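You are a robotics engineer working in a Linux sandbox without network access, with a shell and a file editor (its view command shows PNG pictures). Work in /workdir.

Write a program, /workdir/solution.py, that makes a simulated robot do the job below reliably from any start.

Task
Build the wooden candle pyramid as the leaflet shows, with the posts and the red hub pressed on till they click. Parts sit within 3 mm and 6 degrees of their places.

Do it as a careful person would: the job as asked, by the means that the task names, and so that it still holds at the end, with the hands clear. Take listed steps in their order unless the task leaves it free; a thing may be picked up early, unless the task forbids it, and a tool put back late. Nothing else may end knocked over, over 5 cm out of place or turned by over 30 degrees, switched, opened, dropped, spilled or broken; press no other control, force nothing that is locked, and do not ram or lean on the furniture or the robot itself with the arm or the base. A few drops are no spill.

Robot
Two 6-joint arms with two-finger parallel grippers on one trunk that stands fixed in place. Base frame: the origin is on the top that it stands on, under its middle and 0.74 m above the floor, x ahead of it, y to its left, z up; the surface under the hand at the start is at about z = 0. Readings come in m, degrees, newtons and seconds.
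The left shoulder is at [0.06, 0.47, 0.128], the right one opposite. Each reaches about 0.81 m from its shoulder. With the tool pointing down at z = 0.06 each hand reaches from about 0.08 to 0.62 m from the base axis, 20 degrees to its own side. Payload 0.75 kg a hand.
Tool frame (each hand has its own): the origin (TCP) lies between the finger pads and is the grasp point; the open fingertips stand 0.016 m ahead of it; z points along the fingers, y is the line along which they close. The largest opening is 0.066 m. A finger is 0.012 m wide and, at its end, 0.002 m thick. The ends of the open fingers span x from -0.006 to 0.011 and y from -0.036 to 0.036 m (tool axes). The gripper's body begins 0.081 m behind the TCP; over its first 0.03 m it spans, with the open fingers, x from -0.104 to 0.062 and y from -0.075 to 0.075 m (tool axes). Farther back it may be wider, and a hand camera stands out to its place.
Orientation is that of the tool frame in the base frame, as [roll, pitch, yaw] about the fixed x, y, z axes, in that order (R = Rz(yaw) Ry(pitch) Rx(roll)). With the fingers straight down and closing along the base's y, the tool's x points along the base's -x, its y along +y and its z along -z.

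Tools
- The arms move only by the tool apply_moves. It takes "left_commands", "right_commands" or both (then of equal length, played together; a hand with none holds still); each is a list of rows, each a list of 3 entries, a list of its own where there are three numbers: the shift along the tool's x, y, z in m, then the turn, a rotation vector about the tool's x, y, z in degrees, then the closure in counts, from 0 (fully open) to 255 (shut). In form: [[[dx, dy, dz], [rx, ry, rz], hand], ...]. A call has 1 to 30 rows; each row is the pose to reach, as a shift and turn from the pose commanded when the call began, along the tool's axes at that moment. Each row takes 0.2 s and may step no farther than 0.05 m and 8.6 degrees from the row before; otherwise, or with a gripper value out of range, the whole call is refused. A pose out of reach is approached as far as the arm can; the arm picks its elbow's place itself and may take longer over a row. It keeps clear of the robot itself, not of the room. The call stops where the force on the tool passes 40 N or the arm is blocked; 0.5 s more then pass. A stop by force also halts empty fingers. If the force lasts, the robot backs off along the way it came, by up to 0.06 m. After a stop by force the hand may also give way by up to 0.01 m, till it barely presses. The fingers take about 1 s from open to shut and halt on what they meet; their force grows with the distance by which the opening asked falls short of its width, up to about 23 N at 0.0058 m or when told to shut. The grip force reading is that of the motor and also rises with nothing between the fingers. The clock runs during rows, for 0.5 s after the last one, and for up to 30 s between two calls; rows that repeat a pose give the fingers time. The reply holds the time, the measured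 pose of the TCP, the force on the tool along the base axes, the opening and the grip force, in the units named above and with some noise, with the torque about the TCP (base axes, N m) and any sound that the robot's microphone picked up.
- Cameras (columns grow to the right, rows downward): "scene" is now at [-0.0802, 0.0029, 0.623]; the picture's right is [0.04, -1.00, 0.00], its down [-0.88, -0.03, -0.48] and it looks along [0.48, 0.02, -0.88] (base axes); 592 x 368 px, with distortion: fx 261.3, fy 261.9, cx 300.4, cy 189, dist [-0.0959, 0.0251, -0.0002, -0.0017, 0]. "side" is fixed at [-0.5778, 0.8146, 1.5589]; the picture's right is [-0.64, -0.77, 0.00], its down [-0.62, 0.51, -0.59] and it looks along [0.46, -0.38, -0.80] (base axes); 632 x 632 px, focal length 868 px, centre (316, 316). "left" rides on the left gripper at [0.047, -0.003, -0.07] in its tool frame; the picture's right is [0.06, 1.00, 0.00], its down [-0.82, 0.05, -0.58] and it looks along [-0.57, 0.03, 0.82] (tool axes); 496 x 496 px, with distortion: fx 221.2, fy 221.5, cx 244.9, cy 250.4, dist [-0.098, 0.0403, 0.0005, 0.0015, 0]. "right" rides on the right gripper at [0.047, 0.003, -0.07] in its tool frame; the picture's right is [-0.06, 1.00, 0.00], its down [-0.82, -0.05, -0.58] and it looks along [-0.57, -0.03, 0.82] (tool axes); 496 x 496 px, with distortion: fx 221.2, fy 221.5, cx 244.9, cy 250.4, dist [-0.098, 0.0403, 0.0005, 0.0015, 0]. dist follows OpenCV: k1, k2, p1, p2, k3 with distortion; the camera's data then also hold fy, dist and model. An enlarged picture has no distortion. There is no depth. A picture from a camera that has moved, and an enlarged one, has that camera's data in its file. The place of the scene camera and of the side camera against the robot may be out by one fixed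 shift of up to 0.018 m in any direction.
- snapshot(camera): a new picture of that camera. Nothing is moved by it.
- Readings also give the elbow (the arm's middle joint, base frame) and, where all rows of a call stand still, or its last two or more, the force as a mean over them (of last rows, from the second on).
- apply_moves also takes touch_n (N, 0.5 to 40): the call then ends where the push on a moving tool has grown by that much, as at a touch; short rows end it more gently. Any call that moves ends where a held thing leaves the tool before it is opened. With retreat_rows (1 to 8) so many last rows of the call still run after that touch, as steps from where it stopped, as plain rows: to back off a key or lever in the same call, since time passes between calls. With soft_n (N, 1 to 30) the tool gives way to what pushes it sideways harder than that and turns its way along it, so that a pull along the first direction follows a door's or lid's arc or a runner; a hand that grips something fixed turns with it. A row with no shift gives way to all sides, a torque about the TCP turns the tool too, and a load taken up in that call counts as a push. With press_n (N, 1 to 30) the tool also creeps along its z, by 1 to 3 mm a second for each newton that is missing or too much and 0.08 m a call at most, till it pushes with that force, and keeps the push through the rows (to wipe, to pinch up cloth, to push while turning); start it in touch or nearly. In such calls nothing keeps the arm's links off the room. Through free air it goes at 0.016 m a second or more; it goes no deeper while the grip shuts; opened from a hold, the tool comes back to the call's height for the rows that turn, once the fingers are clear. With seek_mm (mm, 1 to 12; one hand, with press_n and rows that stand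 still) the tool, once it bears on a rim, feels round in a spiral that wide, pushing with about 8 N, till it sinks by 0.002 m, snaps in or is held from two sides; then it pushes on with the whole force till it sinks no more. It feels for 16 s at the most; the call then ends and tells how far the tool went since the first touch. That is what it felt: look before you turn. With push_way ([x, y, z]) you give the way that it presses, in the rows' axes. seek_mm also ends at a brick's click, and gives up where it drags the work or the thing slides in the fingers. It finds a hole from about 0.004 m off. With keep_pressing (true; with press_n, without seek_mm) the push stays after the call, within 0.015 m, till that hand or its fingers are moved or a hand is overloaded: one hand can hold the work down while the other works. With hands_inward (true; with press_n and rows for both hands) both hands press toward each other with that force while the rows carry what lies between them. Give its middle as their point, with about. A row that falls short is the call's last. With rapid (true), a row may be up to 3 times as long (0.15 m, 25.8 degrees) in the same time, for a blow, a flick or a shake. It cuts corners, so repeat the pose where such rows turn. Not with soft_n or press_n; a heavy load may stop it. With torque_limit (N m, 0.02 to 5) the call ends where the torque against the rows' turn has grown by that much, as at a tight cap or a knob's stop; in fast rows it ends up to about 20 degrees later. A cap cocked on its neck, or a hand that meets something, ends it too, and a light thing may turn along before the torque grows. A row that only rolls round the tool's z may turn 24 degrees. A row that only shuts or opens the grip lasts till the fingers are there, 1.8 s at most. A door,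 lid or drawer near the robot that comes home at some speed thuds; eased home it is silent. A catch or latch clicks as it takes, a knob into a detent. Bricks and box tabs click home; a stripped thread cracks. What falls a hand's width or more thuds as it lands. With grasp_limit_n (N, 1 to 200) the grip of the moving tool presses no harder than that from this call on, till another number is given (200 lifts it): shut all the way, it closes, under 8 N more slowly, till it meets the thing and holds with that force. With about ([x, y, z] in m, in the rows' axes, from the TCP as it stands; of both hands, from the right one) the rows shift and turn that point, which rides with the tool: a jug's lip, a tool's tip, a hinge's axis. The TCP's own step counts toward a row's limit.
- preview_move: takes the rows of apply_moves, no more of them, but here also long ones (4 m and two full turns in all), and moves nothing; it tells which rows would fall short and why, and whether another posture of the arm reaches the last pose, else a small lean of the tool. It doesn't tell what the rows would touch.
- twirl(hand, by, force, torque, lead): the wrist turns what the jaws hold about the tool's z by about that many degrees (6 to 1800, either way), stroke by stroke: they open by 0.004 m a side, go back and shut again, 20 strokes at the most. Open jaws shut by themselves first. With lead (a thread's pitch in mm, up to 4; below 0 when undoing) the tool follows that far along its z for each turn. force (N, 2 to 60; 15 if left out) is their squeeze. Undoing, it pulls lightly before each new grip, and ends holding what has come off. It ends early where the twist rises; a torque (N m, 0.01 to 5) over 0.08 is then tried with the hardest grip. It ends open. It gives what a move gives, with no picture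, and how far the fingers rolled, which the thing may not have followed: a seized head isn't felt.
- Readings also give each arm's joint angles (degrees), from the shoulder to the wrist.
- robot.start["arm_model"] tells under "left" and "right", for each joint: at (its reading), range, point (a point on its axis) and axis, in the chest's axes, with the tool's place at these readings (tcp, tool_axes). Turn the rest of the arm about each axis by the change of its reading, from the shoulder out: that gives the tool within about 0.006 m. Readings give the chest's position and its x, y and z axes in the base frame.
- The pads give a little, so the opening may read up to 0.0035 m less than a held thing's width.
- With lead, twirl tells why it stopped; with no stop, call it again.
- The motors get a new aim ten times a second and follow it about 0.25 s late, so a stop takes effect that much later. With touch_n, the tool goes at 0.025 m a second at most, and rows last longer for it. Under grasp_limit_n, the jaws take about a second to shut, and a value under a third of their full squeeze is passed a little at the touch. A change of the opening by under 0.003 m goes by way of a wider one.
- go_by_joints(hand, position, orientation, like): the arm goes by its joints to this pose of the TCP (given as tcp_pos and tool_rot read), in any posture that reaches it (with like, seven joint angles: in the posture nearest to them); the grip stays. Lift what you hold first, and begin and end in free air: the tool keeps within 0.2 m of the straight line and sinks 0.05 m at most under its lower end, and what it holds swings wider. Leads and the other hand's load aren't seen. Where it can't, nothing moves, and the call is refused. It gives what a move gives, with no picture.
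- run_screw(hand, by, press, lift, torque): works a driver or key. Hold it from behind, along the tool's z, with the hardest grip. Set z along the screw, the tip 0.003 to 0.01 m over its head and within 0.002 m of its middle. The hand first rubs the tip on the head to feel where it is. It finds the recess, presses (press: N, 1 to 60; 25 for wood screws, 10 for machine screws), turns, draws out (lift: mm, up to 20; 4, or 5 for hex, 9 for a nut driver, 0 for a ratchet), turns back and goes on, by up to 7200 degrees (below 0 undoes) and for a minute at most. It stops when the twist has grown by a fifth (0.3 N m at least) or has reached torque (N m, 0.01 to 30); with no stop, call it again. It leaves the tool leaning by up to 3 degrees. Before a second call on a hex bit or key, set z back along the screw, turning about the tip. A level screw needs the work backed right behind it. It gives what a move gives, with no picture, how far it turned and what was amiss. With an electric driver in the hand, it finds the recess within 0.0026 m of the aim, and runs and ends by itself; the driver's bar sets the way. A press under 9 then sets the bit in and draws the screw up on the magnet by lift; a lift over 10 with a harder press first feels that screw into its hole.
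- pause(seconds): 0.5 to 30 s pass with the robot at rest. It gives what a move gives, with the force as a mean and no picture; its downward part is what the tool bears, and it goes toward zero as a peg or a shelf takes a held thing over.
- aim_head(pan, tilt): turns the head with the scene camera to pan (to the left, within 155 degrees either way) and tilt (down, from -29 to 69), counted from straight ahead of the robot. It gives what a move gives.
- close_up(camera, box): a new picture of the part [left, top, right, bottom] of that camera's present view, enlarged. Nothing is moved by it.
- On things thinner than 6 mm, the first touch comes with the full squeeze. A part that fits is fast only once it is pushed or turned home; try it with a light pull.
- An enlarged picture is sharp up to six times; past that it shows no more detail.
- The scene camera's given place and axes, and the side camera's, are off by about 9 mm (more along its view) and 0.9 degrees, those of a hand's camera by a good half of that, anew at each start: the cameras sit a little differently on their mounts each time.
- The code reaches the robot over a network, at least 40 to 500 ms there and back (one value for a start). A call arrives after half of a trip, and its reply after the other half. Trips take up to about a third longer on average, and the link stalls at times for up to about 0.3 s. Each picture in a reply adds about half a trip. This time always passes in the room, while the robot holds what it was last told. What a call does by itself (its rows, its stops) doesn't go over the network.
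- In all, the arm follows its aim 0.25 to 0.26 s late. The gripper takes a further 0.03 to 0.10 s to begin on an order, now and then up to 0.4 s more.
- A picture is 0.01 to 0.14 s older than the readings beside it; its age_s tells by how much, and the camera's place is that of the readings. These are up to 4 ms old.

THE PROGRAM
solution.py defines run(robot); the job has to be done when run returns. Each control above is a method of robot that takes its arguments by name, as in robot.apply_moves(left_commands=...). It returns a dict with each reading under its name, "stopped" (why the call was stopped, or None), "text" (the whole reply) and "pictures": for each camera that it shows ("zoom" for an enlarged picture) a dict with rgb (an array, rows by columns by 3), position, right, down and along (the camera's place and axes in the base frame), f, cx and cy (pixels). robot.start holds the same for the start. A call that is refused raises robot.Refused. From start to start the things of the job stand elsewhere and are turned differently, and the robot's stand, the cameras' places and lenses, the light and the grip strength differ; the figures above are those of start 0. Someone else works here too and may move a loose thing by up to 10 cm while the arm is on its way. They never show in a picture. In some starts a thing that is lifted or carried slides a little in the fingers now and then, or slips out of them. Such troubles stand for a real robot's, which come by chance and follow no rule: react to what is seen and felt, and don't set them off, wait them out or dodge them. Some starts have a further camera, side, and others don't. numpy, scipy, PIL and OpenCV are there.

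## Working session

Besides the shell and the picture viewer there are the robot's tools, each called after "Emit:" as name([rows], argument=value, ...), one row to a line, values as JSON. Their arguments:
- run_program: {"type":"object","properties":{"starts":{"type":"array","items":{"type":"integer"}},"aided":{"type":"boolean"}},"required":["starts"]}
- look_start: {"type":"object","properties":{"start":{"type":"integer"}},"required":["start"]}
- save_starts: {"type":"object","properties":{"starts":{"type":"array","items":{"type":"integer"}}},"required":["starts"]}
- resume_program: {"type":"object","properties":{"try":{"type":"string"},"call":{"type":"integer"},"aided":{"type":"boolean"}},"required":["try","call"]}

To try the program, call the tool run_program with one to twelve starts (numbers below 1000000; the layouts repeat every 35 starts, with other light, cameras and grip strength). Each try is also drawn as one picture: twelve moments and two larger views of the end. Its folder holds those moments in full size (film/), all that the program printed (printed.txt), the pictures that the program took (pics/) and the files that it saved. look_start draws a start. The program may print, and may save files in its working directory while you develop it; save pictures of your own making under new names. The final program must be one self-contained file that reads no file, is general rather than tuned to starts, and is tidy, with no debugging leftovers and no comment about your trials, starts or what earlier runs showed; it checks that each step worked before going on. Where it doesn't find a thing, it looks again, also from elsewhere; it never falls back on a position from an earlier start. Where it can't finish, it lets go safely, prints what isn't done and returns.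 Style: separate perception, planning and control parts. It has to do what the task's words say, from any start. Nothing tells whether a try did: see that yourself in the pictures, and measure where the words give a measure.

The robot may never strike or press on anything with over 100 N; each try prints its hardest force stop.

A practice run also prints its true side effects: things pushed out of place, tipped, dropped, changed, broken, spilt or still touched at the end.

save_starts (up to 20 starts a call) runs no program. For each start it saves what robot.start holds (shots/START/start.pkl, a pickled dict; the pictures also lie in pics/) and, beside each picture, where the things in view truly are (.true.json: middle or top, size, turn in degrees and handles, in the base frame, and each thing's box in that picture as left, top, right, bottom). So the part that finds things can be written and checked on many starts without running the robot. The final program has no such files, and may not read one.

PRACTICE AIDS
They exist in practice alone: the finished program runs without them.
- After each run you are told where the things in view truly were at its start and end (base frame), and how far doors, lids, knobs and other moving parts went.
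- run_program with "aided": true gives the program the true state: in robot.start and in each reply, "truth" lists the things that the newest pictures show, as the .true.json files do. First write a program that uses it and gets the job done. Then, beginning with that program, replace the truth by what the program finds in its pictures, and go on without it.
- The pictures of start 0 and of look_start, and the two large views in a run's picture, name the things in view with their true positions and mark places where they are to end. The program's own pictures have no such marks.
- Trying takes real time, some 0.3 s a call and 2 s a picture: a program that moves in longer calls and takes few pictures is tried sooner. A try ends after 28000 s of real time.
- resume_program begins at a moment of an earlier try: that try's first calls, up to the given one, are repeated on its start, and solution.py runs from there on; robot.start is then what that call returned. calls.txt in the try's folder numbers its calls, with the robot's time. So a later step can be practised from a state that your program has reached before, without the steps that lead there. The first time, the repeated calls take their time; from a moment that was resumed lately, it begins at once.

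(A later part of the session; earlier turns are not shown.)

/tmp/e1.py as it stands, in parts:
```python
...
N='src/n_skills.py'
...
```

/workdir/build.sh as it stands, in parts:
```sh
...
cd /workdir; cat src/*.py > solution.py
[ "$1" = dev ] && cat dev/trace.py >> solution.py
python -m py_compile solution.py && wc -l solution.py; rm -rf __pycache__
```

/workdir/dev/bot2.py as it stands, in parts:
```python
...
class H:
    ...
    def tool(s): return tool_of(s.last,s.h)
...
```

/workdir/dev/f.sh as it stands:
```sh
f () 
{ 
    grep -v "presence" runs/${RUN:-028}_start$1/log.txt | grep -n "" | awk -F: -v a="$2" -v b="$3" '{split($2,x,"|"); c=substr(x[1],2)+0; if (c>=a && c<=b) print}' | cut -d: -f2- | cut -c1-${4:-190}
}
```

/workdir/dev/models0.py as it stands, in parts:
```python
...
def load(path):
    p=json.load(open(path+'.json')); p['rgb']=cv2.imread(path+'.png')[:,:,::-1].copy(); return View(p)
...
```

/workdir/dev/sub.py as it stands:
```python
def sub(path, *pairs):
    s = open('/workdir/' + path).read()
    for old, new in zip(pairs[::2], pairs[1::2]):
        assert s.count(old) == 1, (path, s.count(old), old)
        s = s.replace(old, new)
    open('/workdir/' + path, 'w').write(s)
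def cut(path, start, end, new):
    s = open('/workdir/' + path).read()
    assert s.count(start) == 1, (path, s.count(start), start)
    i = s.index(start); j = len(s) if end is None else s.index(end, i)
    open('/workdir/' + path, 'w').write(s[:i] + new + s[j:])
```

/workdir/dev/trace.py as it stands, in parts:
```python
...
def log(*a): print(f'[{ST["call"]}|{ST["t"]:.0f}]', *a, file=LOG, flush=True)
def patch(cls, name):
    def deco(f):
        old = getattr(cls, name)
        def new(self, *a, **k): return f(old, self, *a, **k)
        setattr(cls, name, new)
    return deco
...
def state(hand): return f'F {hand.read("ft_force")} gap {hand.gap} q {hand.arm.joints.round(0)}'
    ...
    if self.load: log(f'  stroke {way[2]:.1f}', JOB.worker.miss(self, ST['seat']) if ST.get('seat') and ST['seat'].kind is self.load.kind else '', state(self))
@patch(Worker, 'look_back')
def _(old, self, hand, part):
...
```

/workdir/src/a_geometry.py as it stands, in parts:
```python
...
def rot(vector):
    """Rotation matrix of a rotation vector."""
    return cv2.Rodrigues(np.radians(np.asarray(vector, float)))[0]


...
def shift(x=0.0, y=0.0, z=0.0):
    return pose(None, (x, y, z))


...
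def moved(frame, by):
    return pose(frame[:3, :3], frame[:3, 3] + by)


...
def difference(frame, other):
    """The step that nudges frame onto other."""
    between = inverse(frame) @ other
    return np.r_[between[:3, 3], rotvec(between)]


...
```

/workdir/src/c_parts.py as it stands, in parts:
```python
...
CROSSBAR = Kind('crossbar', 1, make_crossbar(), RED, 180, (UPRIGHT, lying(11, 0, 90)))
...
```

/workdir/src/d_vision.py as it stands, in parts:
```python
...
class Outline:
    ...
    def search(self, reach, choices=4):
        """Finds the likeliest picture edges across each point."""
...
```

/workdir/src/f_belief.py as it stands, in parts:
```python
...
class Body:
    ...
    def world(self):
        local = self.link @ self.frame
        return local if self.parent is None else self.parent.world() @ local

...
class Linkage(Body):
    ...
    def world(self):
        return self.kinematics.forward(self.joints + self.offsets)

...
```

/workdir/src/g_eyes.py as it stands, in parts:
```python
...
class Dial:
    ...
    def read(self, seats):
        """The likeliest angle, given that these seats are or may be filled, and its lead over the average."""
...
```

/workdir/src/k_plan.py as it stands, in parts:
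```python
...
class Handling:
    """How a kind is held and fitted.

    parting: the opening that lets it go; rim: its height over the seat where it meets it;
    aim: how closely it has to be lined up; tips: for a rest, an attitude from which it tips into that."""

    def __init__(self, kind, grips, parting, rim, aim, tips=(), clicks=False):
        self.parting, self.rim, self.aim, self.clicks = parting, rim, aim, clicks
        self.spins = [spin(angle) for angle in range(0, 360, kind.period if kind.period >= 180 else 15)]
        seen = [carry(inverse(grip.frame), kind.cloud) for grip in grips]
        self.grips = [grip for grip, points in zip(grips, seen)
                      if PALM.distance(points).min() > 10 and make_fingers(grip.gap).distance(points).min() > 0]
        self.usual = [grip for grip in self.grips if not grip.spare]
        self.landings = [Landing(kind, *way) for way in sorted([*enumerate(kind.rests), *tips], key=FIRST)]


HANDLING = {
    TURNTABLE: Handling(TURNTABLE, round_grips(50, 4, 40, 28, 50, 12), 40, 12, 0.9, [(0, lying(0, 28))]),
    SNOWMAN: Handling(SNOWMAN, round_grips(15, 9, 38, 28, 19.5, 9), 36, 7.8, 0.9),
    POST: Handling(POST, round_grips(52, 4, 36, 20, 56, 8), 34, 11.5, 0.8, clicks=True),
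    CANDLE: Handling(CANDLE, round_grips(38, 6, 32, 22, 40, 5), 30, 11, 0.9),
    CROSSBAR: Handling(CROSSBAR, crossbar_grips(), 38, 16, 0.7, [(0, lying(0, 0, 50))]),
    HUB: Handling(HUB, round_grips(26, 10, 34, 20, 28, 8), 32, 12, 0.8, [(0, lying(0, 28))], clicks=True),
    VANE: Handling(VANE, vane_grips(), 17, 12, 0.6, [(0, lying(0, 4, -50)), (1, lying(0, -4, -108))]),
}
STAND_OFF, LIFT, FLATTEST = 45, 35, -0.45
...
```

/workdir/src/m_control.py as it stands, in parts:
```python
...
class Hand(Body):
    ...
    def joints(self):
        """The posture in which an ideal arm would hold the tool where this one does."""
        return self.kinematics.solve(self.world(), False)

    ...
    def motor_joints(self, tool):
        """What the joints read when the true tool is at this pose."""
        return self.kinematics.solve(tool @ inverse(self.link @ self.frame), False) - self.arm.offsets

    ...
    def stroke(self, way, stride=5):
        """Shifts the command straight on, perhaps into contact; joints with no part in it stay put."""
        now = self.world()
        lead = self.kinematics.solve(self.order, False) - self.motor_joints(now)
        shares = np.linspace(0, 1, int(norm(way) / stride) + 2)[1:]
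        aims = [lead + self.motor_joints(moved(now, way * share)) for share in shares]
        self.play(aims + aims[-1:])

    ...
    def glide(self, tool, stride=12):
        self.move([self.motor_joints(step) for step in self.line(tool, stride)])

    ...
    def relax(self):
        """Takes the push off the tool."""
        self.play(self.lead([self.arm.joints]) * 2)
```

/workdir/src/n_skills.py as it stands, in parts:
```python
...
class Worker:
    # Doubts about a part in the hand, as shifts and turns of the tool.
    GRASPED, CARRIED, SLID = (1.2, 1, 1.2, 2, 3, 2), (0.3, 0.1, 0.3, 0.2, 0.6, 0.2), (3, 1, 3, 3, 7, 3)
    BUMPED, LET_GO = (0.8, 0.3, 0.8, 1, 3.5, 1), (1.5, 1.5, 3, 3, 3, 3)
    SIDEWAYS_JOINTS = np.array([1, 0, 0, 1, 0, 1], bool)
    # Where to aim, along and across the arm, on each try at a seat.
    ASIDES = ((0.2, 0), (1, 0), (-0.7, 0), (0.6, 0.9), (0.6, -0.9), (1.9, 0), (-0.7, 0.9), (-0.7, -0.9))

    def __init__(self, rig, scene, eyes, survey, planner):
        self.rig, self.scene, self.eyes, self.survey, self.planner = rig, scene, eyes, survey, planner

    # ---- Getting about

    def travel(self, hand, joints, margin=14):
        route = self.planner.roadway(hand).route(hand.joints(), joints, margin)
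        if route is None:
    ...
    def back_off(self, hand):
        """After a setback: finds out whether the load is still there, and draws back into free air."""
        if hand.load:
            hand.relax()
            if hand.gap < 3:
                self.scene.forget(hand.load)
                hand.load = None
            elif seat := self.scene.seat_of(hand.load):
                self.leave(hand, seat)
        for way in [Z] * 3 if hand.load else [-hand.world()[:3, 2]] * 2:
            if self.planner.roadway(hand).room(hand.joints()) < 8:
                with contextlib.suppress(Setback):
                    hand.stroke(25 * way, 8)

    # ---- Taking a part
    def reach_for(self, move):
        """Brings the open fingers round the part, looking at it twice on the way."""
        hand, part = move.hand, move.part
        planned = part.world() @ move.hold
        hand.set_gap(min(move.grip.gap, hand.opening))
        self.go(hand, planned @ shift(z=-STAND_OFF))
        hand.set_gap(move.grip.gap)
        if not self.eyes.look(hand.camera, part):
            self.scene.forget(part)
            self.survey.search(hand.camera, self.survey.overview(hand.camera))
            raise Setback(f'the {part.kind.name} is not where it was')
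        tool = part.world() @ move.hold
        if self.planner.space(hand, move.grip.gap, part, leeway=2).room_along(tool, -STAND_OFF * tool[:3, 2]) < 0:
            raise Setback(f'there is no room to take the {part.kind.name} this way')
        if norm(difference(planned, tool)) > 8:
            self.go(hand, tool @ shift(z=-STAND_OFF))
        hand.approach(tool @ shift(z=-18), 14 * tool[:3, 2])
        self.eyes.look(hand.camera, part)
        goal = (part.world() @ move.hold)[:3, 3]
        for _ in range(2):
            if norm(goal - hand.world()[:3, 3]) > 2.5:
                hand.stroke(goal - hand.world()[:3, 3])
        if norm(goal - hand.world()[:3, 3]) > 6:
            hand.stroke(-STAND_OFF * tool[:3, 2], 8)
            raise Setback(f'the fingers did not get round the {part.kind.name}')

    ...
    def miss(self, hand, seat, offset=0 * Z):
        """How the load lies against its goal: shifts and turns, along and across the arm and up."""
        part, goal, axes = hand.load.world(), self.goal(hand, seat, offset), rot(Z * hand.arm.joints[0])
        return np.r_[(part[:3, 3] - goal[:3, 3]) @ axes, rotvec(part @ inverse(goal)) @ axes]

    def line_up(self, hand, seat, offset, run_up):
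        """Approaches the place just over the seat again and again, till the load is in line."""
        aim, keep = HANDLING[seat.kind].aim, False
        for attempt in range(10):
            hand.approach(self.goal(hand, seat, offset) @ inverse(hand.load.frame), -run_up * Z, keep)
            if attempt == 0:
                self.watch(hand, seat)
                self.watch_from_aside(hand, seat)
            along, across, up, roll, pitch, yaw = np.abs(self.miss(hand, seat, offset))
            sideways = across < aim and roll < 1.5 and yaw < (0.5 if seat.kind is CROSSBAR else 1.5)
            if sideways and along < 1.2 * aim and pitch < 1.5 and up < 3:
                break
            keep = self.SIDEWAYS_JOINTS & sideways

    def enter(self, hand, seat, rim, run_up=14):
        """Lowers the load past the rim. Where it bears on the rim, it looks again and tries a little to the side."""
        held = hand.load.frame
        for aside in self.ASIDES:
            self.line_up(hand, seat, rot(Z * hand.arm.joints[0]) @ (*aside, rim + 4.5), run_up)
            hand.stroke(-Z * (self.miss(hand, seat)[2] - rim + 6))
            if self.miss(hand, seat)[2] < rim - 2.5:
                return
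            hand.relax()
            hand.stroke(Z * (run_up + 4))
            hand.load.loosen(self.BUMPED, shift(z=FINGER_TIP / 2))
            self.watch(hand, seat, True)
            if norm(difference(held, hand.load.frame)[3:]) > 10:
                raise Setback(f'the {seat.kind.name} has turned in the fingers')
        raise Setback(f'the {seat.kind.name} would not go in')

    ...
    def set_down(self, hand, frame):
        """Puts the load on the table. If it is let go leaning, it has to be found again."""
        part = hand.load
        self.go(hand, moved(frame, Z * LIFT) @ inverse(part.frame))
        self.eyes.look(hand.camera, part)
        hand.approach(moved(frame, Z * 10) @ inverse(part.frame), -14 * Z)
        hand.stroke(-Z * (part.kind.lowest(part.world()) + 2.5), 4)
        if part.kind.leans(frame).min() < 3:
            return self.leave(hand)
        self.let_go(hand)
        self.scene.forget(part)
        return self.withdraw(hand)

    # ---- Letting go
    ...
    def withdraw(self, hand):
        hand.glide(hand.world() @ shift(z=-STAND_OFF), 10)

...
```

View /tmp/a.png

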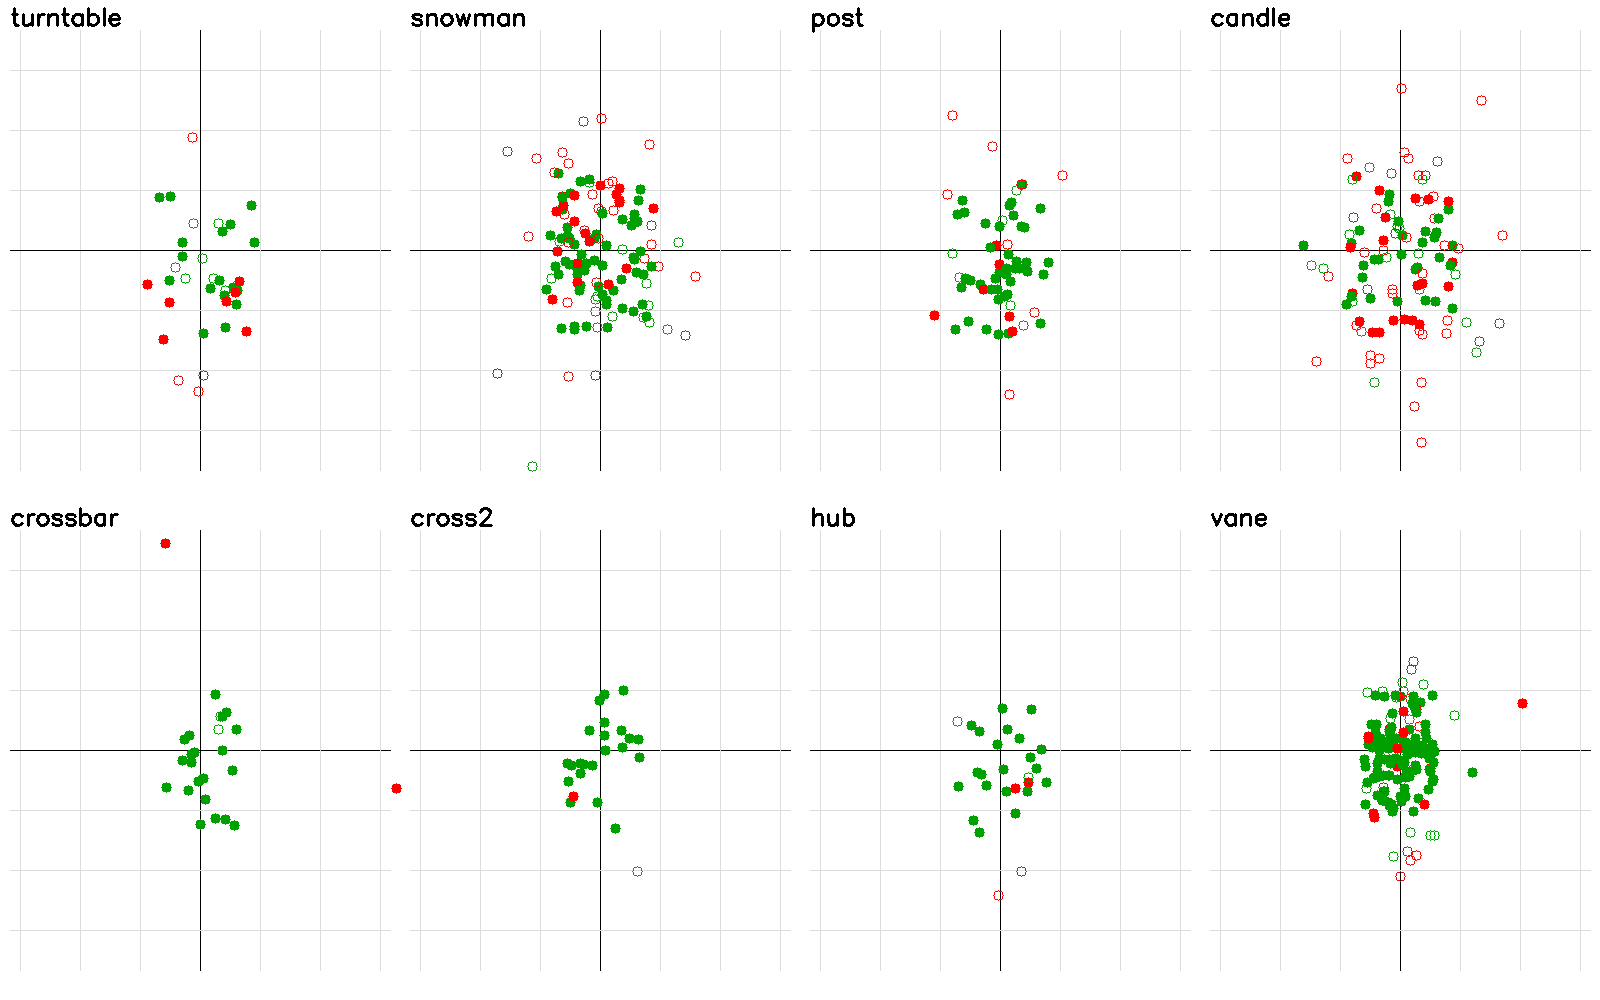

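```bash
cd /workdir; . dev/f.sh; export RUN=029; f 0 108 135 170| head -40; echo; f 9 208 225 170; echo; f 9 462 485 170; echo;  f 0 466 480 170
```

```text
[109|235]   fit 49 right snowman ok sup 0.81 n 224 sur 1.4 [-0.85 -1.02 -0.15  0.48  0.06 -0.4 ]
[109|235]   in hand [ 0.48  0.21 -0.43  1.25 -0.17  1.49] F [-0.7  0.3 -6. ] gap 22.0 q [ 68.   3. 126. -26.  66. 132.]
[109|235] ----- FIT snowman right [360.5  -0.7  26.9] yaw 53 tilt 0.2
[109|235] travel right to [356.  -1.  85.] [ 67.  33.  74. -31.  61.  73.] room 25.0 14.6
[111|241]   fit 50 right snowman ok sup 0.86 n 210 sur 0.3 [-0.09 -0.01 -0.02  0.04  0.05 -0.01]
[111|241]   fit 51 right turntable ok sup 0.94 n 260 sur 0.7 [ 0.17  0.04 -0.46 -0.04  0.02  0.49]
[111|241]   turned turntable by 0.5 lead 274
[113|247]   fit 52 right snowman ok sup 0.83 n 199 sur 0.1 [-0.02 -0.01 -0.02  0.03  0.02 -0.  ]
[113|247]   fit 53 right turntable ok sup 0.93 n 260 sur 1.1 [ 0.18 -0.29 -0.25  0.07  0.08 -0.06]
[114|247]   head says [0. 0. 0. 0. 0.] 0.62/120 0.00/0
[116|253]   lined up in 4 [ 0.97 -0.18 -1.16  0.14 -0.25  0.  ] aside [0.2 0. ]
[117|254]   stroke -9.3 [ 1.56 -0.06  2.21  0.24 -0.21  0.  ] F [1.1 1.4 2.5] gap 22.0 q [ 66.  35.  77. -29.  55.  76.]
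[118|256]   stroke -4.2 [ 2.21 -0.13 -0.49  0.15 -0.26  0.  ] F [-0.1  1.5  4.3] gap 22.0 q [ 66.  36.  77. -29.  55.  76.]
[119|256]   fit 54 right snowman ok sup 0.82 n 198 sur 0.2 [-0.01 -0.02  0.03 -0.02 -0.03 -0.  ]
[119|256]   fit 55 right turntable ok sup 0.69/0.92 n 249 sur 0.8 [-0.01 -0.38  0.26 -0.83 -1.6   1.54]
[119|256] !!!!! SETBACK the snowman did not go home
[121|261]   stroke 25.0 [-2.33 -0.    4.38  1.78  2.17 -0.07] F [ 0.1 -0.7 -5.2] gap 22.0 q [ 66.  36.  76. -28.  58.  74.]
[122|262]   stroke 25.0 [-2.45  0.24 29.59  1.78  2.17 -0.07] F [ 0.3  0.5 -5.3] gap 22.0 q [ 66.  34.  74. -27.  61.  72.]
[122|262] ----- FIT snowman right [360.   -2.2  26. ] yaw 85 tilt 2.0
[122|262] travel right to [356.  -4.  84.] [ 63.  25.  88. -22.  40.  37.] room 14.0 6.8
[124|265]   fit 56 right snowman ok sup 0.82 n 202 sur 0.5 [ 0.02 -0.04 -0.13 -0.14 -0.08  0.  ]
[124|265]   fit 57 right turntable ok sup 0.94 n 256 sur 0.7 [-0.28  0.04 -0.04 -0.02 -0.04 -2.06]
[124|265]   turned turntable by 4.0 lead 553
[126|272]   fit 58 right snowman ok sup 0.79 n 200 sur 0.2 [ 0.02 -0.03 -0.01 -0.11 -0.06  0.  ]
[126|272]   fit 59 right turntable ok sup 0.93 n 258 sur 0.2 [ 0.01 -0.05 -0.08  0.   -0.01 -0.1 ]
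[127|272]   head says [0. 0. 0. 0. 0.] 0.67/143 0.00/0
[128|276]   lined up in 3 [ 0.48 -0.63  1.61  0.    0.04 -0.  ] aside [0.2 0. ]
[129|278]   stroke -12.1 [ 1.32  0.4   0.8  -0.05  0.07 -0.  ] F [1.4 1.8 2.5] gap 22.0 q [ 61.  28.  90. -19.  35.  39.]
[130|279]   stroke -2.8 [ 1.31  0.2  -0.82 -0.01 -0.05  0.  ] F [0.3 1.5 3.7] gap 22.0 q [ 61.  28.  90. -19.  35.  39.]
[131|279]   fit 60 right snowman ok sup 0.81 n 197 sur 0.2 [ 0.01 -0.01  0.02 -0.09 -0.06  0.  ]
[131|279]   fit 61 right turntable ok sup 0.80 n 212 sur 1.9 [-0.36 -0.17 -0.22 -0.01 -0.2  -0.08]
[135|285]   fit 62 right turntable ok sup 0.93 n 260 sur 0.6 [ 0.31 -0.09  0.03 -0.09  0.03  0.38]
[135|285]   turned turntable by -2.6 lead 669
[135|285]   fit 63 right snowman ok sup 0.92 n 163 sur 0.3 [-0.05 -0.04 -0.44  0.5   0.43  0.02]
[135|285]   LEFT snowman seated [-0.03 -0.04 -0.43  0.49  0.42  0.  ]
[135|285]   TRUTH [362.   0.  52.] -61.0 0 believed [359.9  -2.9  26.5] yaw 82 tilt 0.7

[208|388]   head says [ 0.2  -0.07 -0.18 -0.   -0.04] 0.80/259 0.00/0
[211|395]   lined up in 5 [ 0.44 -0.52 -0.3   0.27 -0.19  0.  ] aside [ 1.   -0.01]
[212|396]   stroke -10.2 [ 3.03 -1.2   8.12 -0.3  -0.51  0.  ] F [-0.1 -0.7  7.4] gap 21.9 q [ 71.  25.  97. -44.  36.  67.]
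[214|399]   stroke 18.0 [-0.48  0.88  9.68 -0.14  1.44 -0.01] F [ 1.3  1.2 -4.6] gap 21.9 q [ 71.  25.  96. -41.  38.  64.]
[215|399]   fit 97 right snowman ok sup 0.83 n 199 sur 0.2 [ 0.   -0.04 -0.05 -0.19  0.2   0.01]
[215|399]   fit 98 right turntable ok sup 0.93 n 260 sur 1.0 [-0.3  -0.8  -0.02  0.02 -0.02 -0.28]
[215|399]   turned turntable by -0.3 lead 129
[217|405]   fit 99 right snowman ok sup 0.81 n 207 sur 0.1 [-0.01 -0.04 -0.03 -0.14  0.08  0.  ]
[217|405]   fit 100 right turntable ok sup 0.91 n 260 sur 1.0 [ 0.18 -0.2   0.06 -0.01  0.06  0.1 ]
[218|405]   head says [ 0.01 -0.   -0.    0.02  0.04] 0.83/259 0.00/0
[218|405]   lined up in 2 [ 0.84 -0.67  1.7  -0.12  0.34 -0.  ] aside [-0.7  0. ]
[219|409]   stroke -12.2 [ 0.15  0.43  4.96 -0.21  0.4  -0.  ] F [-1.7 -3.4  7.6] gap 21.9 q [ 71.  25.  97. -44.  36.  67.]
[220|410]   stroke -7.0 [ 0.89  0.11 -0.23 -0.43 -0.03 -0.  ] F [-2.5 -1.8  9.7] gap 21.4 q [ 71.  25.  98. -45.  35.  69.]
[221|410]   fit 101 right snowman ok sup 0.36/0.70 n 193 sur 1.3 [-0.68 -1.61  1.08 -7.14  2.94  0.07]
[221|410]   fit 102 right turntable ok sup 0.31/0.89 n 260 sur 1.2 [ 0.06 -0.17  0.84  4.15 -0.14 -0.31]
[221|410] !!!!! SETBACK the snowman did not go home
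[223|416]   stroke 25.0 [-2.51  2.93 10.69  5.18 12.28  0.1 ] F [ 1.5  2.4 -5.7] gap 21.3 q [ 71.  25.  97. -42.  38.  64.]
[224|418]   stroke 25.0 [-4.2   3.25 36.07  5.33 12.55  0.1 ] F [ 0.7  0.8 -5. ] gap 21.3 q [ 71.  22.  95. -39.  41.  60.]
[224|418] ----- FIT snowman right [327.   46.6  27. ] yaw -77 tilt 4.3
[224|418] travel right to [322.  46.  83.] [ 77.  48.  53. -45.  81. 104.] room 10.1 12.2

[462|798] ===== PICK hub right cost 2.1 grip 1 spare False at [ 262.3 -423.     0. ] yaw -17 tilt 0.0 
[462|798] travel right to [ 271. -439.   78.] [  -7.  -12.  136.   17.   69. -133.] room 25.0 23.0
[465|804]   fit 202 right hub FAIL sup 0.00/0.00 n 237 sur 0.0 [ 0.02 -0.   -0.    0.    0.    0.  ]
[465|804]   FORGET hub [ 262.3 -423.     0. ] yaw -17 tilt 0.0
[467|804]   fit 203 right hub ok sup 0.76 n 233 sur 1.0 [-1.57  3.36  0.43  0.05 -0.05 -1.57]
[467|804]   turned hub by -16.6 lead 31
[467|804]   FOUND hub [ 316.2 -372.6    0. ] yaw -17 tilt 0.0
[467|804] !!!!! SETBACK the hub is not where it was
[468|804] ===== PICK hub right cost 1.7 grip 1 spare False at [ 316.2 -372.6    0. ] yaw -17 tilt 0.0 
[468|804] travel right to [ 311. -390.   78.] [  4. -14. 138.  24.  51. -84.] room 25.0 24.0
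[470|813]   fit 204 right hub ok sup 0.80 n 237 sur 1.3 [ 0.41 -0.24  0.68  0.06 -0.07  0.03]
[472|815]   fit 205 right hub ok sup 0.81 n 237 sur 1.0 [ 0.19 -0.32  0.25 -0.01 -0.02  0.  ]
[473|817]   grasp miss [ 0.68 -0.07 -0.56  0.21  0.03  0.27] F [-0.1 -0.6  3.1] gap 33.6 q [ 10.  -7. 142.  22.  40. -85.]
[476|821]   fit 206 right hub ok sup 0.83 n 231 sur 1.4 [-1.26 -0.6   0.48 -0.1   0.12 -0.53]
[476|821]   in hand [ 0.51 -0.08  1.42 -0.15 -0.27 -0.35] F [ 2.1 -0.9 -4.6] gap 13.5 q [ 10. -12. 138.  18.  48. -80.]
[476|821] ----- FIT hub right [340.   13.2 157.4] yaw -35 tilt 0.3
[476|821] travel right to [338.  11. 231.] [61. 28. 53. -2. 80.  5.] room 25.0 25.0
[478|828]   fit 207 right hub ok sup 0.88 n 226 sur 0.3 [-0.02 -0.1  -0.03 -0.03 -0.04 -0.02]
[478|828]   fit 208 right base ok sup 0.82 n 191 sur 0.8 [ 0.66 -0.47  0.08 -0.06 -0.09 -0.13]
[478|828]   fit 209 right turntable ok sup 0.85 n 236 sur 0.3 [-0.12  0.03  0.01  0.02 -0.06 -0.  ]
[478|828]   turned turntable by -0.0 lead 671
[480|834]   fit 210 right hub ok sup 0.91 n 223 sur 0.1 [-0.02 -0.    0.01  0.    0.01 -0.01]
[480|834]   fit 211 right base ok sup 0.86 n 189 sur 0.4 [ 0.18  0.19  0.01  0.03 -0.03 -0.04]
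[480|834]   fit 212 right turntable ok sup 0.87 n 230 sur 0.5 [-0.14 -0.04  0.01  0.01 -0.04 -0.  ]
[481|834]   head says [-0.25 -0.22  0.44  0.08 -0.04] 0.76/252 0.94/212
[482|837]   lined up in 3 [-0.74  0.78  0.48  0.15  0.3  -0.  ] aside [ 0.2 -0. ]
[483|839]   stroke -11.0 [-0.14  0.89  6.88  0.16  0.29 -0.  ] F [ 3.8 10.4  2.8] gap 13.5 q [63. 27. 60. -8. 73.  6.]
[484|840]   TEXT ['heard: snap'] None
[484|840]   stroke -8.9 [ 0.74  0.62  1.1   0.14 -0.64  0.  ] F [3.  5.8 1.6] gap 13.5 q [63. 26. 63. -8. 70.  6.]

[466|941]   grasp miss [ 1.2   0.69  0.5  -0.52  0.5   0.32] F [-5.4  2.9  0. ] gap 22.4 q [-26.   3. 129.  23.  29. -44.]
[469|944]   fit 196 left vane ok sup 0.90 n 167 sur 1.1 [ 0.27 -0.9  -0.43 -0.09 -1.58 -0.2 ]
[469|944]   in hand [ 0.52 -0.07  0.29 -0.5  -1.18  0.09] F [ 0.2 -0.3 -5.5] gap 8.0 q [-26.  -2. 125.  18.  36. -38.]
[469|944] ----- FIT vane left [371.3  -8.1 175.9] yaw 167 tilt 0.1
[469|944] travel left to [366.  -7. 234.] [-63.  39.  33.  16.  95. -47.] room 24.3 12.4
[472|953]   fit 197 left vane ok sup 0.17/0.54 n 138 sur 3.2 [ 1.19  0.35 -2.46  1.52 14.95 -0.26]
[472|953]   fit 198 left hub ok sup 0.99 n 201 sur 0.8 [-0.45  0.74 -0.22 -0.09  0.   -0.03]
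[472|953]   turned hub by -0.0 lead 2093
[472|953] !!!!! SETBACK the vane or its seat has shifted
[474|960]   stroke 25.0  F [-2.4  4.  -0.2] gap 8.0 q [-63.  45.  16.  17. 104. -44.]
[474|960] ----- SET DOWN vane [ 188.4 -222.4   13.6] yaw 33 tilt 32.8
[474|960] travel left to [ 184. -212.   67.] [-79.  53.  44.  -4.  46.  72.] room 24.6 25.0
[476|968]   fit 199 left vane ok sup 0.63/0.91 n 194 sur 1.4 [-3.19 -0.62 -1.81 -2.52  8.33 -0.2 ]
[478|972]   stroke -12.0  F [  0.8 -11.5   7.6] gap 8.0 q [-82.  60.  34.   7.  54.  62.]
```

```bash
cd /workdir; python - <<'E'
import re,glob,numpy as np,collections
D=collections.defaultdict(list); N=collections.defaultdict(list)
for f in sorted(glob.glob('runs/02[789]_start*/log.txt')):
    L=open(f).read().split('\n')
    for i,l in enumerate(L):
        if '----- FIT' in l: kind=l.split('FIT')[1].split()[0]
        m=re.search(r'lined up in (\d+)',l)
        if m:
            N[kind].append(int(m[1]))
            m=re.search(r'stroke (-[\d.]+) \[([^\]]*)\] F \[(.*?)\]',L[i+1])
            if not m: continue
            z=float(m[2].split()[2]); F=float(m[3].split()[2]); nxt=re.search(r'stroke (-?[\d.]+)',' '.join(L[i+2:i+4]))
            out='up' if nxt and float(nxt[1])>0 else 'ok'
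            if out=='ok':
                for k in L[i+2:i+16]:
                    if 'SETBACK' in k: out='BAD';break
                    if 'LEFT' in k: break
            D[kind].append((z,F,out))
for k,r in D.items():
    r.sort(); print(k,'line-ups',np.bincount(N[k]))
    ups=[i for i,e in enumerate(r) if e[2]=='up']; a=ups[0] if ups else len(r)
    print('   ',' '.join(f'{z:.1f}/{F:.0f}{o if o!="ok" else ""}' for z,F,o in r[max(0,a-22):a+14]))
E
. dev/f.sh; export RUN=029; f 18 345 366 170; f 19 308 328 170
```

```text
turntable line-ups [ 0  4 18 14  8  2  4  3  1  0  2]
    6.1/2 6.1/3 6.2/2 6.3/3 6.3/1 6.4/3 6.5/2 6.5/3 6.5/4 6.5/3 6.9/3 6.9/3 7.0/2 7.0/3 7.0/3 7.3/4 7.6/3 7.7/3 8.0/2 8.1/3 8.3/3 8.5/2 10.2/8up 10.4/6up 11.2/6 11.3/7up 11.6/7 11.6/10 11.7/10 11.7/8up 11.7/9 11.8/8 11.8/10up 11.9/8 11.9/9up 12.0/10
snowman line-ups [ 0 18 60 36 28 17  8  5  0  1  3  6]
    3.2/3 3.3/2 3.3/3 3.4/7BAD 3.4/5 3.5/4 3.7/4 4.4/4 4.4/6 4.6/7 4.6/5 4.7/8 4.7/8BAD 4.7/7 4.9/2 4.9/7 5.0/5 5.0/8BAD 5.0/6 5.1/7 5.2/8 5.3/8BAD 5.3/7up 5.3/8up 5.3/10up 5.4/8up 5.5/8up 5.5/9up 5.6/6up 5.6/10up 5.6/8up 5.7/6up 5.7/7up 5.7/14up 5.8/8up 5.8/12up
post line-ups [ 0  8 25 19 17  4  4  6  2  1  0  1]
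    6.1/3 6.2/4 6.2/3 6.3/3 6.3/2 6.4/2 6.5/4 6.6/4 6.6/3 6.6/3 6.7/1 6.8/3 6.8/3 7.0/4 7.0/3 7.1/4 7.3/3 7.3/4 7.4/4 7.4/2 7.9/3 8.7/4 10.5/6up 11.3/8up 11.3/10up 11.4/8up 11.4/9up 11.4/9up 11.5/8up 11.5/9up 11.5/8 11.6/10up 11.7/8up 11.7/8up 11.8/10up 12.0/11up
candle line-ups [ 0 14 48 42 22 12  4  2  2  1  2  3]
    5.9/3 6.0/3 6.0/3 6.0/4 6.1/4 6.1/1 6.2/3 6.2/4 6.2/2 6.4/3 6.5/4 6.6/4 6.6/2 6.6/4 6.6/3 6.8/3 6.9/2 6.9/4 7.3/3 7.7/5 8.1/3 8.4/6 8.6/3up 8.6/12 8.9/5up 8.9/11up 9.0/10 9.1/9up 9.2/13up 9.2/12up 9.2/9BAD 9.3/9up 9.3/10 9.3/10up 9.3/12up 9.4/4up
crossbar line-ups [ 0 32 44 23  9  6  1  1  0  1  3  2]
    9.4/3 9.4/2 9.5/1 9.5/2 9.7/2 9.9/4 9.9/3 10.0/3 10.0/4 10.1/3 10.2/3 10.4/3 10.4/3 10.4/3 10.4/3 10.5/3 10.5/3 10.9/3 11.0/3 11.3/2 11.3/4 11.4/2 13.8/9up 41.7/2 41.8/3 42.2/3 42.4/2 43.1/2 43.3/3 43.3/4 43.5/3 43.5/3 43.5/3 43.6/3 43.6/3 43.7/4
hub line-ups [ 0  0 19 11  4  1  0  0  2]
    6.1/3 6.2/3 6.2/3 6.4/3 6.5/2 6.5/3 6.6/3 6.6/3 6.7/4 6.7/2 6.9/3 6.9/4 7.0/3 7.1/2 7.1/2 7.1/3 7.3/3 7.4/4 7.4/3 7.5/4 8.2/3 9.2/2 11.0/13up 11.1/12up 11.4/7up 11.6/6up 11.8/13 12.1/12
vane line-ups [ 0 17 42 62 40 18 13  4  5  1  4  4]
    7.2/4 7.2/3 7.2/3 7.4/2 7.4/3 7.4/3 7.4/3 7.4/4 7.5/3 7.5/3 7.6/2 7.6/4 7.6/4 7.6/2 7.6/3 7.7/3 7.7/2 7.8/3 8.1/2 8.2/3 8.6/3 8.7/4 11.8/8up 11.9/6up 12.0/13up 12.0/16up 12.0/8up 12.1/14up 12.1/7up 12.2/12up 12.2/6up 12.2/14up 12.3/6up 12.4/7up 12.4/6up 12.4/14up
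[346|671]   stroke -10.5  F [-0.4 -1.7  8.8] gap 21.3 q [-81.  32.  83.  -2.  66. -22.]
[350|678]   fit 138 left crossbar ok sup 1.00 n 128 sur 0.9 [ 1.26 -0.62  0.5   0.27  0.2  -0.08]
[350|678]   LEFT crossbar loose [91.3 73.5 -0.1] yaw 120 tilt 0.5
[350|678]   TRUTH [93. 73.  6.] 120.0 0 believed [91.3 73.5 -0.1] yaw 120 tilt 0.5
[351|678] travel left to [399. 422. 373.] [ -8.  -8.  72.   0. 100.   0.] room 25.0 25.0
[352|685] ===== PICK crossbar right cost 3.9 grip 3 spare False at [91.3 73.5 -0.1] yaw 120 tilt 0.5 
[352|685] travel right to [101.  57.  63.] [ 81.  29.  83.  16.  54. -47.] room 25.0 18.9
[356|694]   fit 139 right crossbar ok sup 0.99 n 186 sur 0.8 [ 0.1   0.51 -0.25 -0.09  0.15 -0.11]
[358|696]   fit 140 right crossbar ok sup 0.99 n 180 sur 0.6 [ 0.08 -0.18 -0.12  0.   -0.02 -0.03]
[359|698]   grasp miss [-0.61 -1.42  0.99 -0.19  0.28 -0.2 ] F [-0.1 -7.6  1.9] gap 39.9 q [ 83.  35.  81.  14.  49. -47.]
[362|702]   fit 141 right crossbar ok sup 0.91 n 153 sur 1.7 [ 0.5  -2.01  0.12 -1.07 -0.48 -0.01]
[362|702]   in hand [-0.75 -0.09  0.91 -1.21  0.75  0.15] F [ 1.3  0.4 -4.5] gap 21.1 q [ 83.  33.  79.  12.  54. -46.]
[362|702] ----- FIT crossbar right [292.6 -28.9 120.9] yaw 12 tilt 0.1
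[362|702] travel right to [290. -29. 218.] [ 69.  19.  68. -16.  81.  58.] room 7.8 25.0
[364|707]   fit 142 right crossbar ok sup 0.99 n 153 sur 0.9 [ 0.93  0.03 -0.15  0.11  0.25  0.05]
[364|707]   fit 143 right base ok sup 0.83 n 182 sur 0.4 [ 0.09  0.39 -0.01  0.06 -0.01  0.04]
[366|709]   fit 144 right crossbar ok sup 0.99 n 154 sur 0.4 [ 0.22  0.03 -0.06  0.07  0.01  0.01]
[366|709]   fit 145 right base ok sup 0.88 n 193 sur 0.3 [ 0.08 -0.13 -0.02 -0.02 -0.01 -0.01]
[308|532]   lined up in 3 [ 0.72 -0.18  0.42  0.31  0.01  0.  ] aside [ 0.2 -0. ]
[309|534]   stroke -10.9 [ 0.31 -1.07  3.31  0.22 -0.05  0.  ] F [0.3 2.1 2.6] gap 12.9 q [ 69.  49.  47. -18.  75.  63.]
[310|535]   stroke -5.3 [ 0.17 -1.15 -0.09  0.17  0.03  0.  ] F [0.1 2.1 6.5] gap 12.9 q [ 69.  49.  47. -18.  74.  63.]
[311|535]   fit 129 right candle ok sup 0.94 n 82 sur 0.4 [ 0.05  0.   -0.1   0.04  0.1  -0.01]
[311|535]   fit 130 right base ok sup 0.96 n 225 sur 0.4 [ 0.1  -0.08  0.01 -0.01  0.03  0.02]
[315|541]   fit 131 right candle ok sup 0.92 n 168 sur 0.5 [ 0.44  0.06 -1.07 -0.02  0.58 -0.01]
[315|541]   LEFT candle seated [ 0.41  0.05 -1.04 -0.02  0.58  0.  ]
[315|541]   TRUTH [335.  63.  46.] -126.0 0 believed [338.2  61.9  16.9] yaw -7 tilt 0.5
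[316|541] ===== PICK crossbar right cost 9.1 grip 14 spare False at [159.2 239.3   0. ] yaw 110 tilt 0.0 
[316|541] travel right to [181. 180.  56.] [ 74.  51.  49.  25.  53. -47.] room 17.5 25.0
[319|551]   fit 132 right crossbar ok sup 0.99 n 254 sur 0.6 [-0.08 -0.25 -0.29 -0.03  0.05 -0.1 ]
[321|552]   fit 133 right crossbar ok sup 0.99 n 250 sur 0.3 [ 0.05 -0.08 -0.05 -0.   -0.   -0.04]
[322|554]   grasp miss [-0.3   0.54 -0.41  0.04  0.29 -0.  ] F [ -3.1 -13.    0.7] gap 39.9 q [ 76.  60.  38.  22.  54. -45.]
[325|558]   fit 134 right crossbar ok sup 0.96 n 223 sur 1.3 [ 1.5   0.04  0.45 -0.27  0.05  0.03]
[325|558]   in hand [ 0.94  0.29 -0.58 -0.08  0.24  0.  ] F [ 1.1  3.3 -4.9] gap 21.0 q [ 76.  58.  37.  22.  58. -43.]
[325|558] ----- FIT crossbar right [369. -14. 121.] yaw 22 tilt 0.1
[325|558] travel right to [333. -28. 217.] [ 67.  14.  80. -27.  62.  52.] room 25.0 25.0
[327|563]   fit 135 right crossbar ok sup 0.98 n 218 sur 0.6 [-0.03 -0.04 -0.31  0.06  0.16 -0.01]
[327|563]   fit 136 right base ok sup 0.85 n 212 sur 0.3 [ 0.19  0.23 -0.01  0.05 -0.03 -0.01]
```

```bash
cd /workdir; python - <<'E'
exec(open('/workdir/dev/sub.py').read())
sub('src/n_skills.py',
"""    ASIDES = ((0.2, 0), (1, 0), (-0.7, 0), (0.6, 0.9), (0.6, -0.9), (1.9, 0), (-0.7, 0.9), (-0.7, -0.9))
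""","""    ASIDES = ((-0.2, 0), (-0.9, 0), (0.5, 0), (-0.3, 0.8), (-0.3, -0.8), (1.3, 0), (-1.5, 0.6), (-1.2, -0.8))
""",
"""                    hand.stroke(25 * way, 8)
""","""                    hand.glide(moved(hand.world(), 25 * way), 8)
""",
"""            hand.stroke(-STAND_OFF * tool[:3, 2], 8)
""","""            self.withdraw(hand)
""",
"""        aim, keep = HANDLING[seat.kind].aim, False
        for attempt in range(10):
""","""        keep = False
        for attempt, aim in enumerate(np.linspace(0.5, 1.2, 15)):
""",
"""yaw < (0.5 if seat.kind is CROSSBAR else 1.5)""","""yaw < (aim if seat.kind is CROSSBAR else 1.5)""",
"""            if self.miss(hand, seat)[2] < rim - 2.5:
                return
            hand.relax()
            hand.stroke(Z * (run_up + 4))
""","""            if self.miss(hand, seat)[2] < rim - 3.3:
                return
            hand.glide(moved(hand.world(), Z * run_up), 5)
""")
sub('src/k_plan.py',
"""    parting: the opening that lets it go; rim: its height over the seat where it meets it;
    aim: how closely it has to be lined up; tips: for a rest, an attitude from which it tips into that.\"\"\"

    def __init__(self, kind, grips, parting, rim, aim, tips=(), clicks=False):
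        self.parting, self.rim, self.aim, self.clicks = parting, rim, aim, clicks
""","""    parting: the opening that lets it go; rim: its height over the seat where it meets it;
    tips: for a rest, an attitude from which it tips into that.\"\"\"

    def __init__(self, kind, grips, parting, rim, tips=(), clicks=False):
        self.parting, self.rim, self.clicks = parting, rim, clicks
""",
"40, 12, 0.9, [","40, 12, [","36, 7.8, 0.9)","36, 7.8)","34, 11.5, 0.8, clicks","34, 11.5, clicks","30, 11, 0.9)","30, 11)","38, 16, 0.7, [","38, 16, [","32, 12, 0.8, [","32, 12, [","17, 12, 0.6, [","17, 12, [")
sub('dev/trace.py',
"""@patch(Worker, 'look_back')""","""@patch(Hand, 'glide')
def _(old, self, tool, *a):
    old(self, tool, *a)
    if self.load: log('  glide off by', difference(shift(*tool[:3, 3]), shift(*self.world()[:3, 3]))[:3] @ rot(Z * self.arm.joints[0]), JOB.worker.miss(self, ST['seat']) if ST.get('seat') and ST['seat'].kind is self.load.kind else '', state(self))
@patch(Hand, 'approach')
def _(old, self, tool, way, keep=False):
    old(self, tool, way, keep)
    if self.load: log('    approach off by', (self.world()[:3, 3] - tool[:3, 3]) @ rot(Z * self.arm.joints[0]), 'joints', self.arm.joints - self.motor_joints(tool), 'drag', self.drag, 'keep' if np.any(keep) else '')
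@patch(Worker, 'look_back')""")
E
grep -n "\.aim" src/*.py dev/*.py; . dev/f.sh; export RUN=029; f 8 610 660 170; f 18 325 340 170
```

```text
[610|1004]   fit 241 right hub ok sup 0.91 n 196 sur 0.8 [ 0.73  0.15  0.08 -0.01  0.18  1.04]
[610|1004]   turned hub by -4.9 lead 3530
[610|1004]   fit 242 right vane ok sup 0.88 n 189 sur 0.9 [ 0.83  0.09  0.22  0.03  2.35 -0.04]
[610|1004]   LEFT vane seated [ 0.77  0.08  0.2   0.03  2.3  -0.05]
[610|1004]   TRUTH [285. -13. 175.] -146.0 4 believed [322.6  11.  176.5] yaw -146 tilt 2.4
[611|1004] travel right to [ 399. -422.  373.] [  8.  -8.  72.   0. 100.   0.] room 25.0 25.0
[612|1014] ===== PICK vane left cost 18.7 grip 8 spare True at [215.7 490.   13.1] yaw 100 tilt 33.9 spot
[612|1014] travel left to [236. 507.  66.] [  9.  -5. 133.   3.  78. -86.] room 25.0 23.0
[615|1021]   fit 243 left vane ok sup 0.90 n 213 sur 1.4 [ 0.58  0.25  0.23 -0.59 -0.24  0.23]
[617|1022]   fit 244 left vane ok sup 0.91 n 214 sur 0.8 [ 0.    0.12  0.14 -0.1  -0.07  0.1 ]
[619|1025]   grasp miss [ 1.47 -0.42  0.12 -0.21 -0.24 -0.2 ] F [ 1.9 -0.8  3.4] gap 23.9 q [  9.  -2. 141.   5.  67. -86.]
[622|1028]   fit 245 left vane FAIL sup 0.13/0.37/0.08/0.17/0.39/0.17 n 222 sur 0.8 [ -1.09  -1.43  -0.   -29.65  -1.81  -3.42]
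[622|1028]   fit 246 left vane FAIL sup 0.11/0.22/0.07/0.20/0.08/0.20/0.08/0.15/0.12/0.11/0.22/0.09/0.28/0.10/0.26/0.21/0.19/0.09 n 140 sur 2.3 [ -1.65  -0.98  -1.07  -3.
[622|1028] !!!!! SETBACK the vane is not in the hand as it should be
[623|1040] ----- SET DOWN vane [253.2 289.5  13.6] yaw -57 tilt 32.8
[623|1040] travel left to [258. 275.  60.] [-64.  -5. 135.  35.  55. -22.] room 25.0 25.0
[626|1049]   fit 247 left vane FAIL sup 0.14/0.16 n 203 sur 1.9 [ 3.05 -2.05  2.77 -0.34 -2.87 -4.85]
[628|1053]   stroke -12.9  F [-1.4  1.3  8.3] gap 9.8 q [-65.   2. 138.  41.  48. -28.]
[632|1058]   fit 248 left vane FAIL sup 0.40/0.46 n 213 sur 1.0 [ 1.89 -4.6  -2.81 -0.14  0.96 -3.85]
[632|1058]   FORGET vane [253.7 288.5  10.8] yaw -58 tilt 32.6
[632|1058] !!!!! SETBACK the vane did not stay where it was put
[633|1058] travel left to [399. 422. 373.] [ -8.  -8.  72.   0. 100.   0.] room 25.0 25.0
[635|1066]   fit 249 scene base ok sup 0.95 n 241 sur 1.3 [-0.22  0.74  0.04 -0.01  0.01  0.07]
[636|1066]   fit 250 scene hub ok sup 0.92 n 200 sur 0.3 [ 0.14  0.13  0.01 -0.07  0.05 -0.07]
[636|1066]   turned hub by -0.1 lead 3393
[636|1066]   in seat? van 0.02
[636|1066]   in seat? van 0.00
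[638|1066]   fit 251 scene vane ok sup 0.90 n 222 sur 1.0 [ 0.62 -3.48 -2.01 -2.25 -2.39  2.43]
[638|1066]   FOUND vane [250.2 286.6  12.9] yaw -64 tilt 34.3
[638|1066] ===== PICK vane left cost 5.9 grip 1 spare False at [250.2 286.6  12.9] yaw -64 tilt 34.3 
[639|1076] travel left to [292. 274.  61.] [ -33.   26.   98.  -10.   99. -141.] room 25.0 20.6
[641|1082]   fit 252 left vane ok sup 0.94 n 225 sur 0.9 [-0.55  0.16 -0.1   0.14 -0.22 -0.37]
[643|1083]   fit 253 left vane ok sup 0.91 n 185 sur 0.5 [ 0.1   0.14 -0.1   0.01 -0.05  0.02]
[645|1086]   grasp miss [ 0.51  0.25  2.71 -0.19 -0.13 -0.2 ] F [ 2.6 -1.2  0.8] gap 22.5 q [ -35.   25.  108.  -10.   90. -140.]
[648|1089]   fit 254 left vane ok sup 0.93 n 126 sur 0.5 [ 0.55 -0.34 -0.03  0.03 -0.53  0.05]
[648|1089]   in hand [ 0.08 -0.1   3.   -0.26 -0.63 -0.01] F [ 1.3  0.2 -4.8] gap 7.9 q [ -35.   21.  106.  -10.   95. -140.]
[648|1089] ----- FIT vane left [321.2  32.5 176.4] yaw 154 tilt 0.1
[648|1089] travel left to [318.  34. 232.] [-64.  18.  67.  13.  79. -39.] room 25.0 12.5
[651|1100]   fit 255 left vane ok sup 0.62/0.91 n 106 sur 0.6 [ 0.27  0.08  0.01  0.58  3.   -0.2 ]
[651|1100]   fit 256 left hub ok sup 0.98 n 89 sur 0.3 [ 0.27 -0.22 -0.08  0.05  0.04  0.17]
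[651|1100]   turned hub by 0.2 lead 5005
[653|1104]   fit 257 left vane ok sup 0.93 n 109 sur 0.2 [ 0.01 -0.03  0.05  0.09  0.05  0.03]
[653|1104]   fit 258 left hub ok sup 0.94 n 86 sur 0.3 [ 0.05  0.05 -0.05 -0.11 -0.01 -0.09]
[654|1104]   head says [ 0.25  0.15 -0.17  0.81  0.03] 0.96/166 0.95/176
[656|1108]   lined up in 4 [-0.2  -0.35  2.71  0.67 -0.21  0.7 ] aside [ 0.2 -0. ]
[657|1110]   stroke -13.2 [ 0.68 -0.29  3.31  0.69 -0.08  0.68] F [ 0.2 -0.4  2.2] gap 7.9 q [-64.  21.  70.  13.  77. -39.]
[658|1111]   stroke -5.3 [ 1.36 -0.46 -0.09  0.65 -0.35  0.74] F [-0.4 -0.5  5.8] gap 7.9 q [-64.  21.  70.  13.  76. -39.]
[659|1111]   fit 259 left vane ok sup 0.94 n 109 sur 0.2 [ 0.03  0.    0.06  0.08 -0.01 -0.  ]
[659|1111]   fit 260 left hub ok sup 0.79 n 94 sur 2.3 [ 0.48 -0.62  0.35  0.14  0.03 -0.07]
[325|624]   fit 131 right candle ok sup 0.77 n 180 sur 0.3 [ 0.04  0.14 -0.75 -0.42 -0.21 -0.  ]
[325|624]   LEFT candle seated [ 0.04  0.13 -0.73 -0.41 -0.21  0.  ]
[325|624]   TRUTH [278.  51.  46.] -64.0 0 believed [275.8  51.9  17.1] yaw -34 tilt 0.5
[326|624] travel right to [ 399. -422.  373.] [  8.  -8.  72.   0. 100.   0.] room 13.6 25.0
[327|631] ===== PICK crossbar left cost 12.3 grip 9 spare False at [235.7 414.4  -0. ] yaw 106 tilt 0.0 
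[327|631] travel left to [237. 411.  56.] [ -39.   -1.  135.   20.   76. -155.] room 25.0 25.0
[330|639]   fit 132 left crossbar FAIL sup 0.00/0.00 n 184 sur 0.0 [ 0.03 -0.01  0.02  0.01 -0.14 -0.05]
[330|639]   FORGET crossbar [235.7 414.4  -0. ] yaw 106 tilt 0.0
[332|639]   fit 133 left crossbar ok sup 0.96 n 199 sur 1.4 [ 0.71 -3.78 -0.54 -0.02  0.07 -4.7 ]
[332|639]   FOUND crossbar [185.7 450.7  -0. ] yaw 106 tilt 0.0
[332|639] !!!!! SETBACK the crossbar is not where it was
[333|639] ===== PICK crossbar left cost 22.6 grip 27 spare True at [185.7 450.7  -0. ] yaw 106 tilt 0.0 spot
[333|639] travel left to [207. 379.  66.] [-28. -30. 151.  -4.  56.  48.] room 25.0 21.7
[336|653]   fit 134 left crossbar ok sup 0.99 n 128 sur 1.8 [-0.43 -1.11 -0.93 -0.1   0.03  0.07]
[338|655]   fit 135 left crossbar ok sup 0.99 n 115 sur 0.3 [-0.04  0.03 -0.1  -0.   -0.01  0.01]
[339|657]   grasp miss [-0.28 -0.44  0.17  0.17  0.03  0.03] F [0.5 0.3 3.5] gap 40.6 q [-28. -21. 155.  -7.  42.  48.]
```

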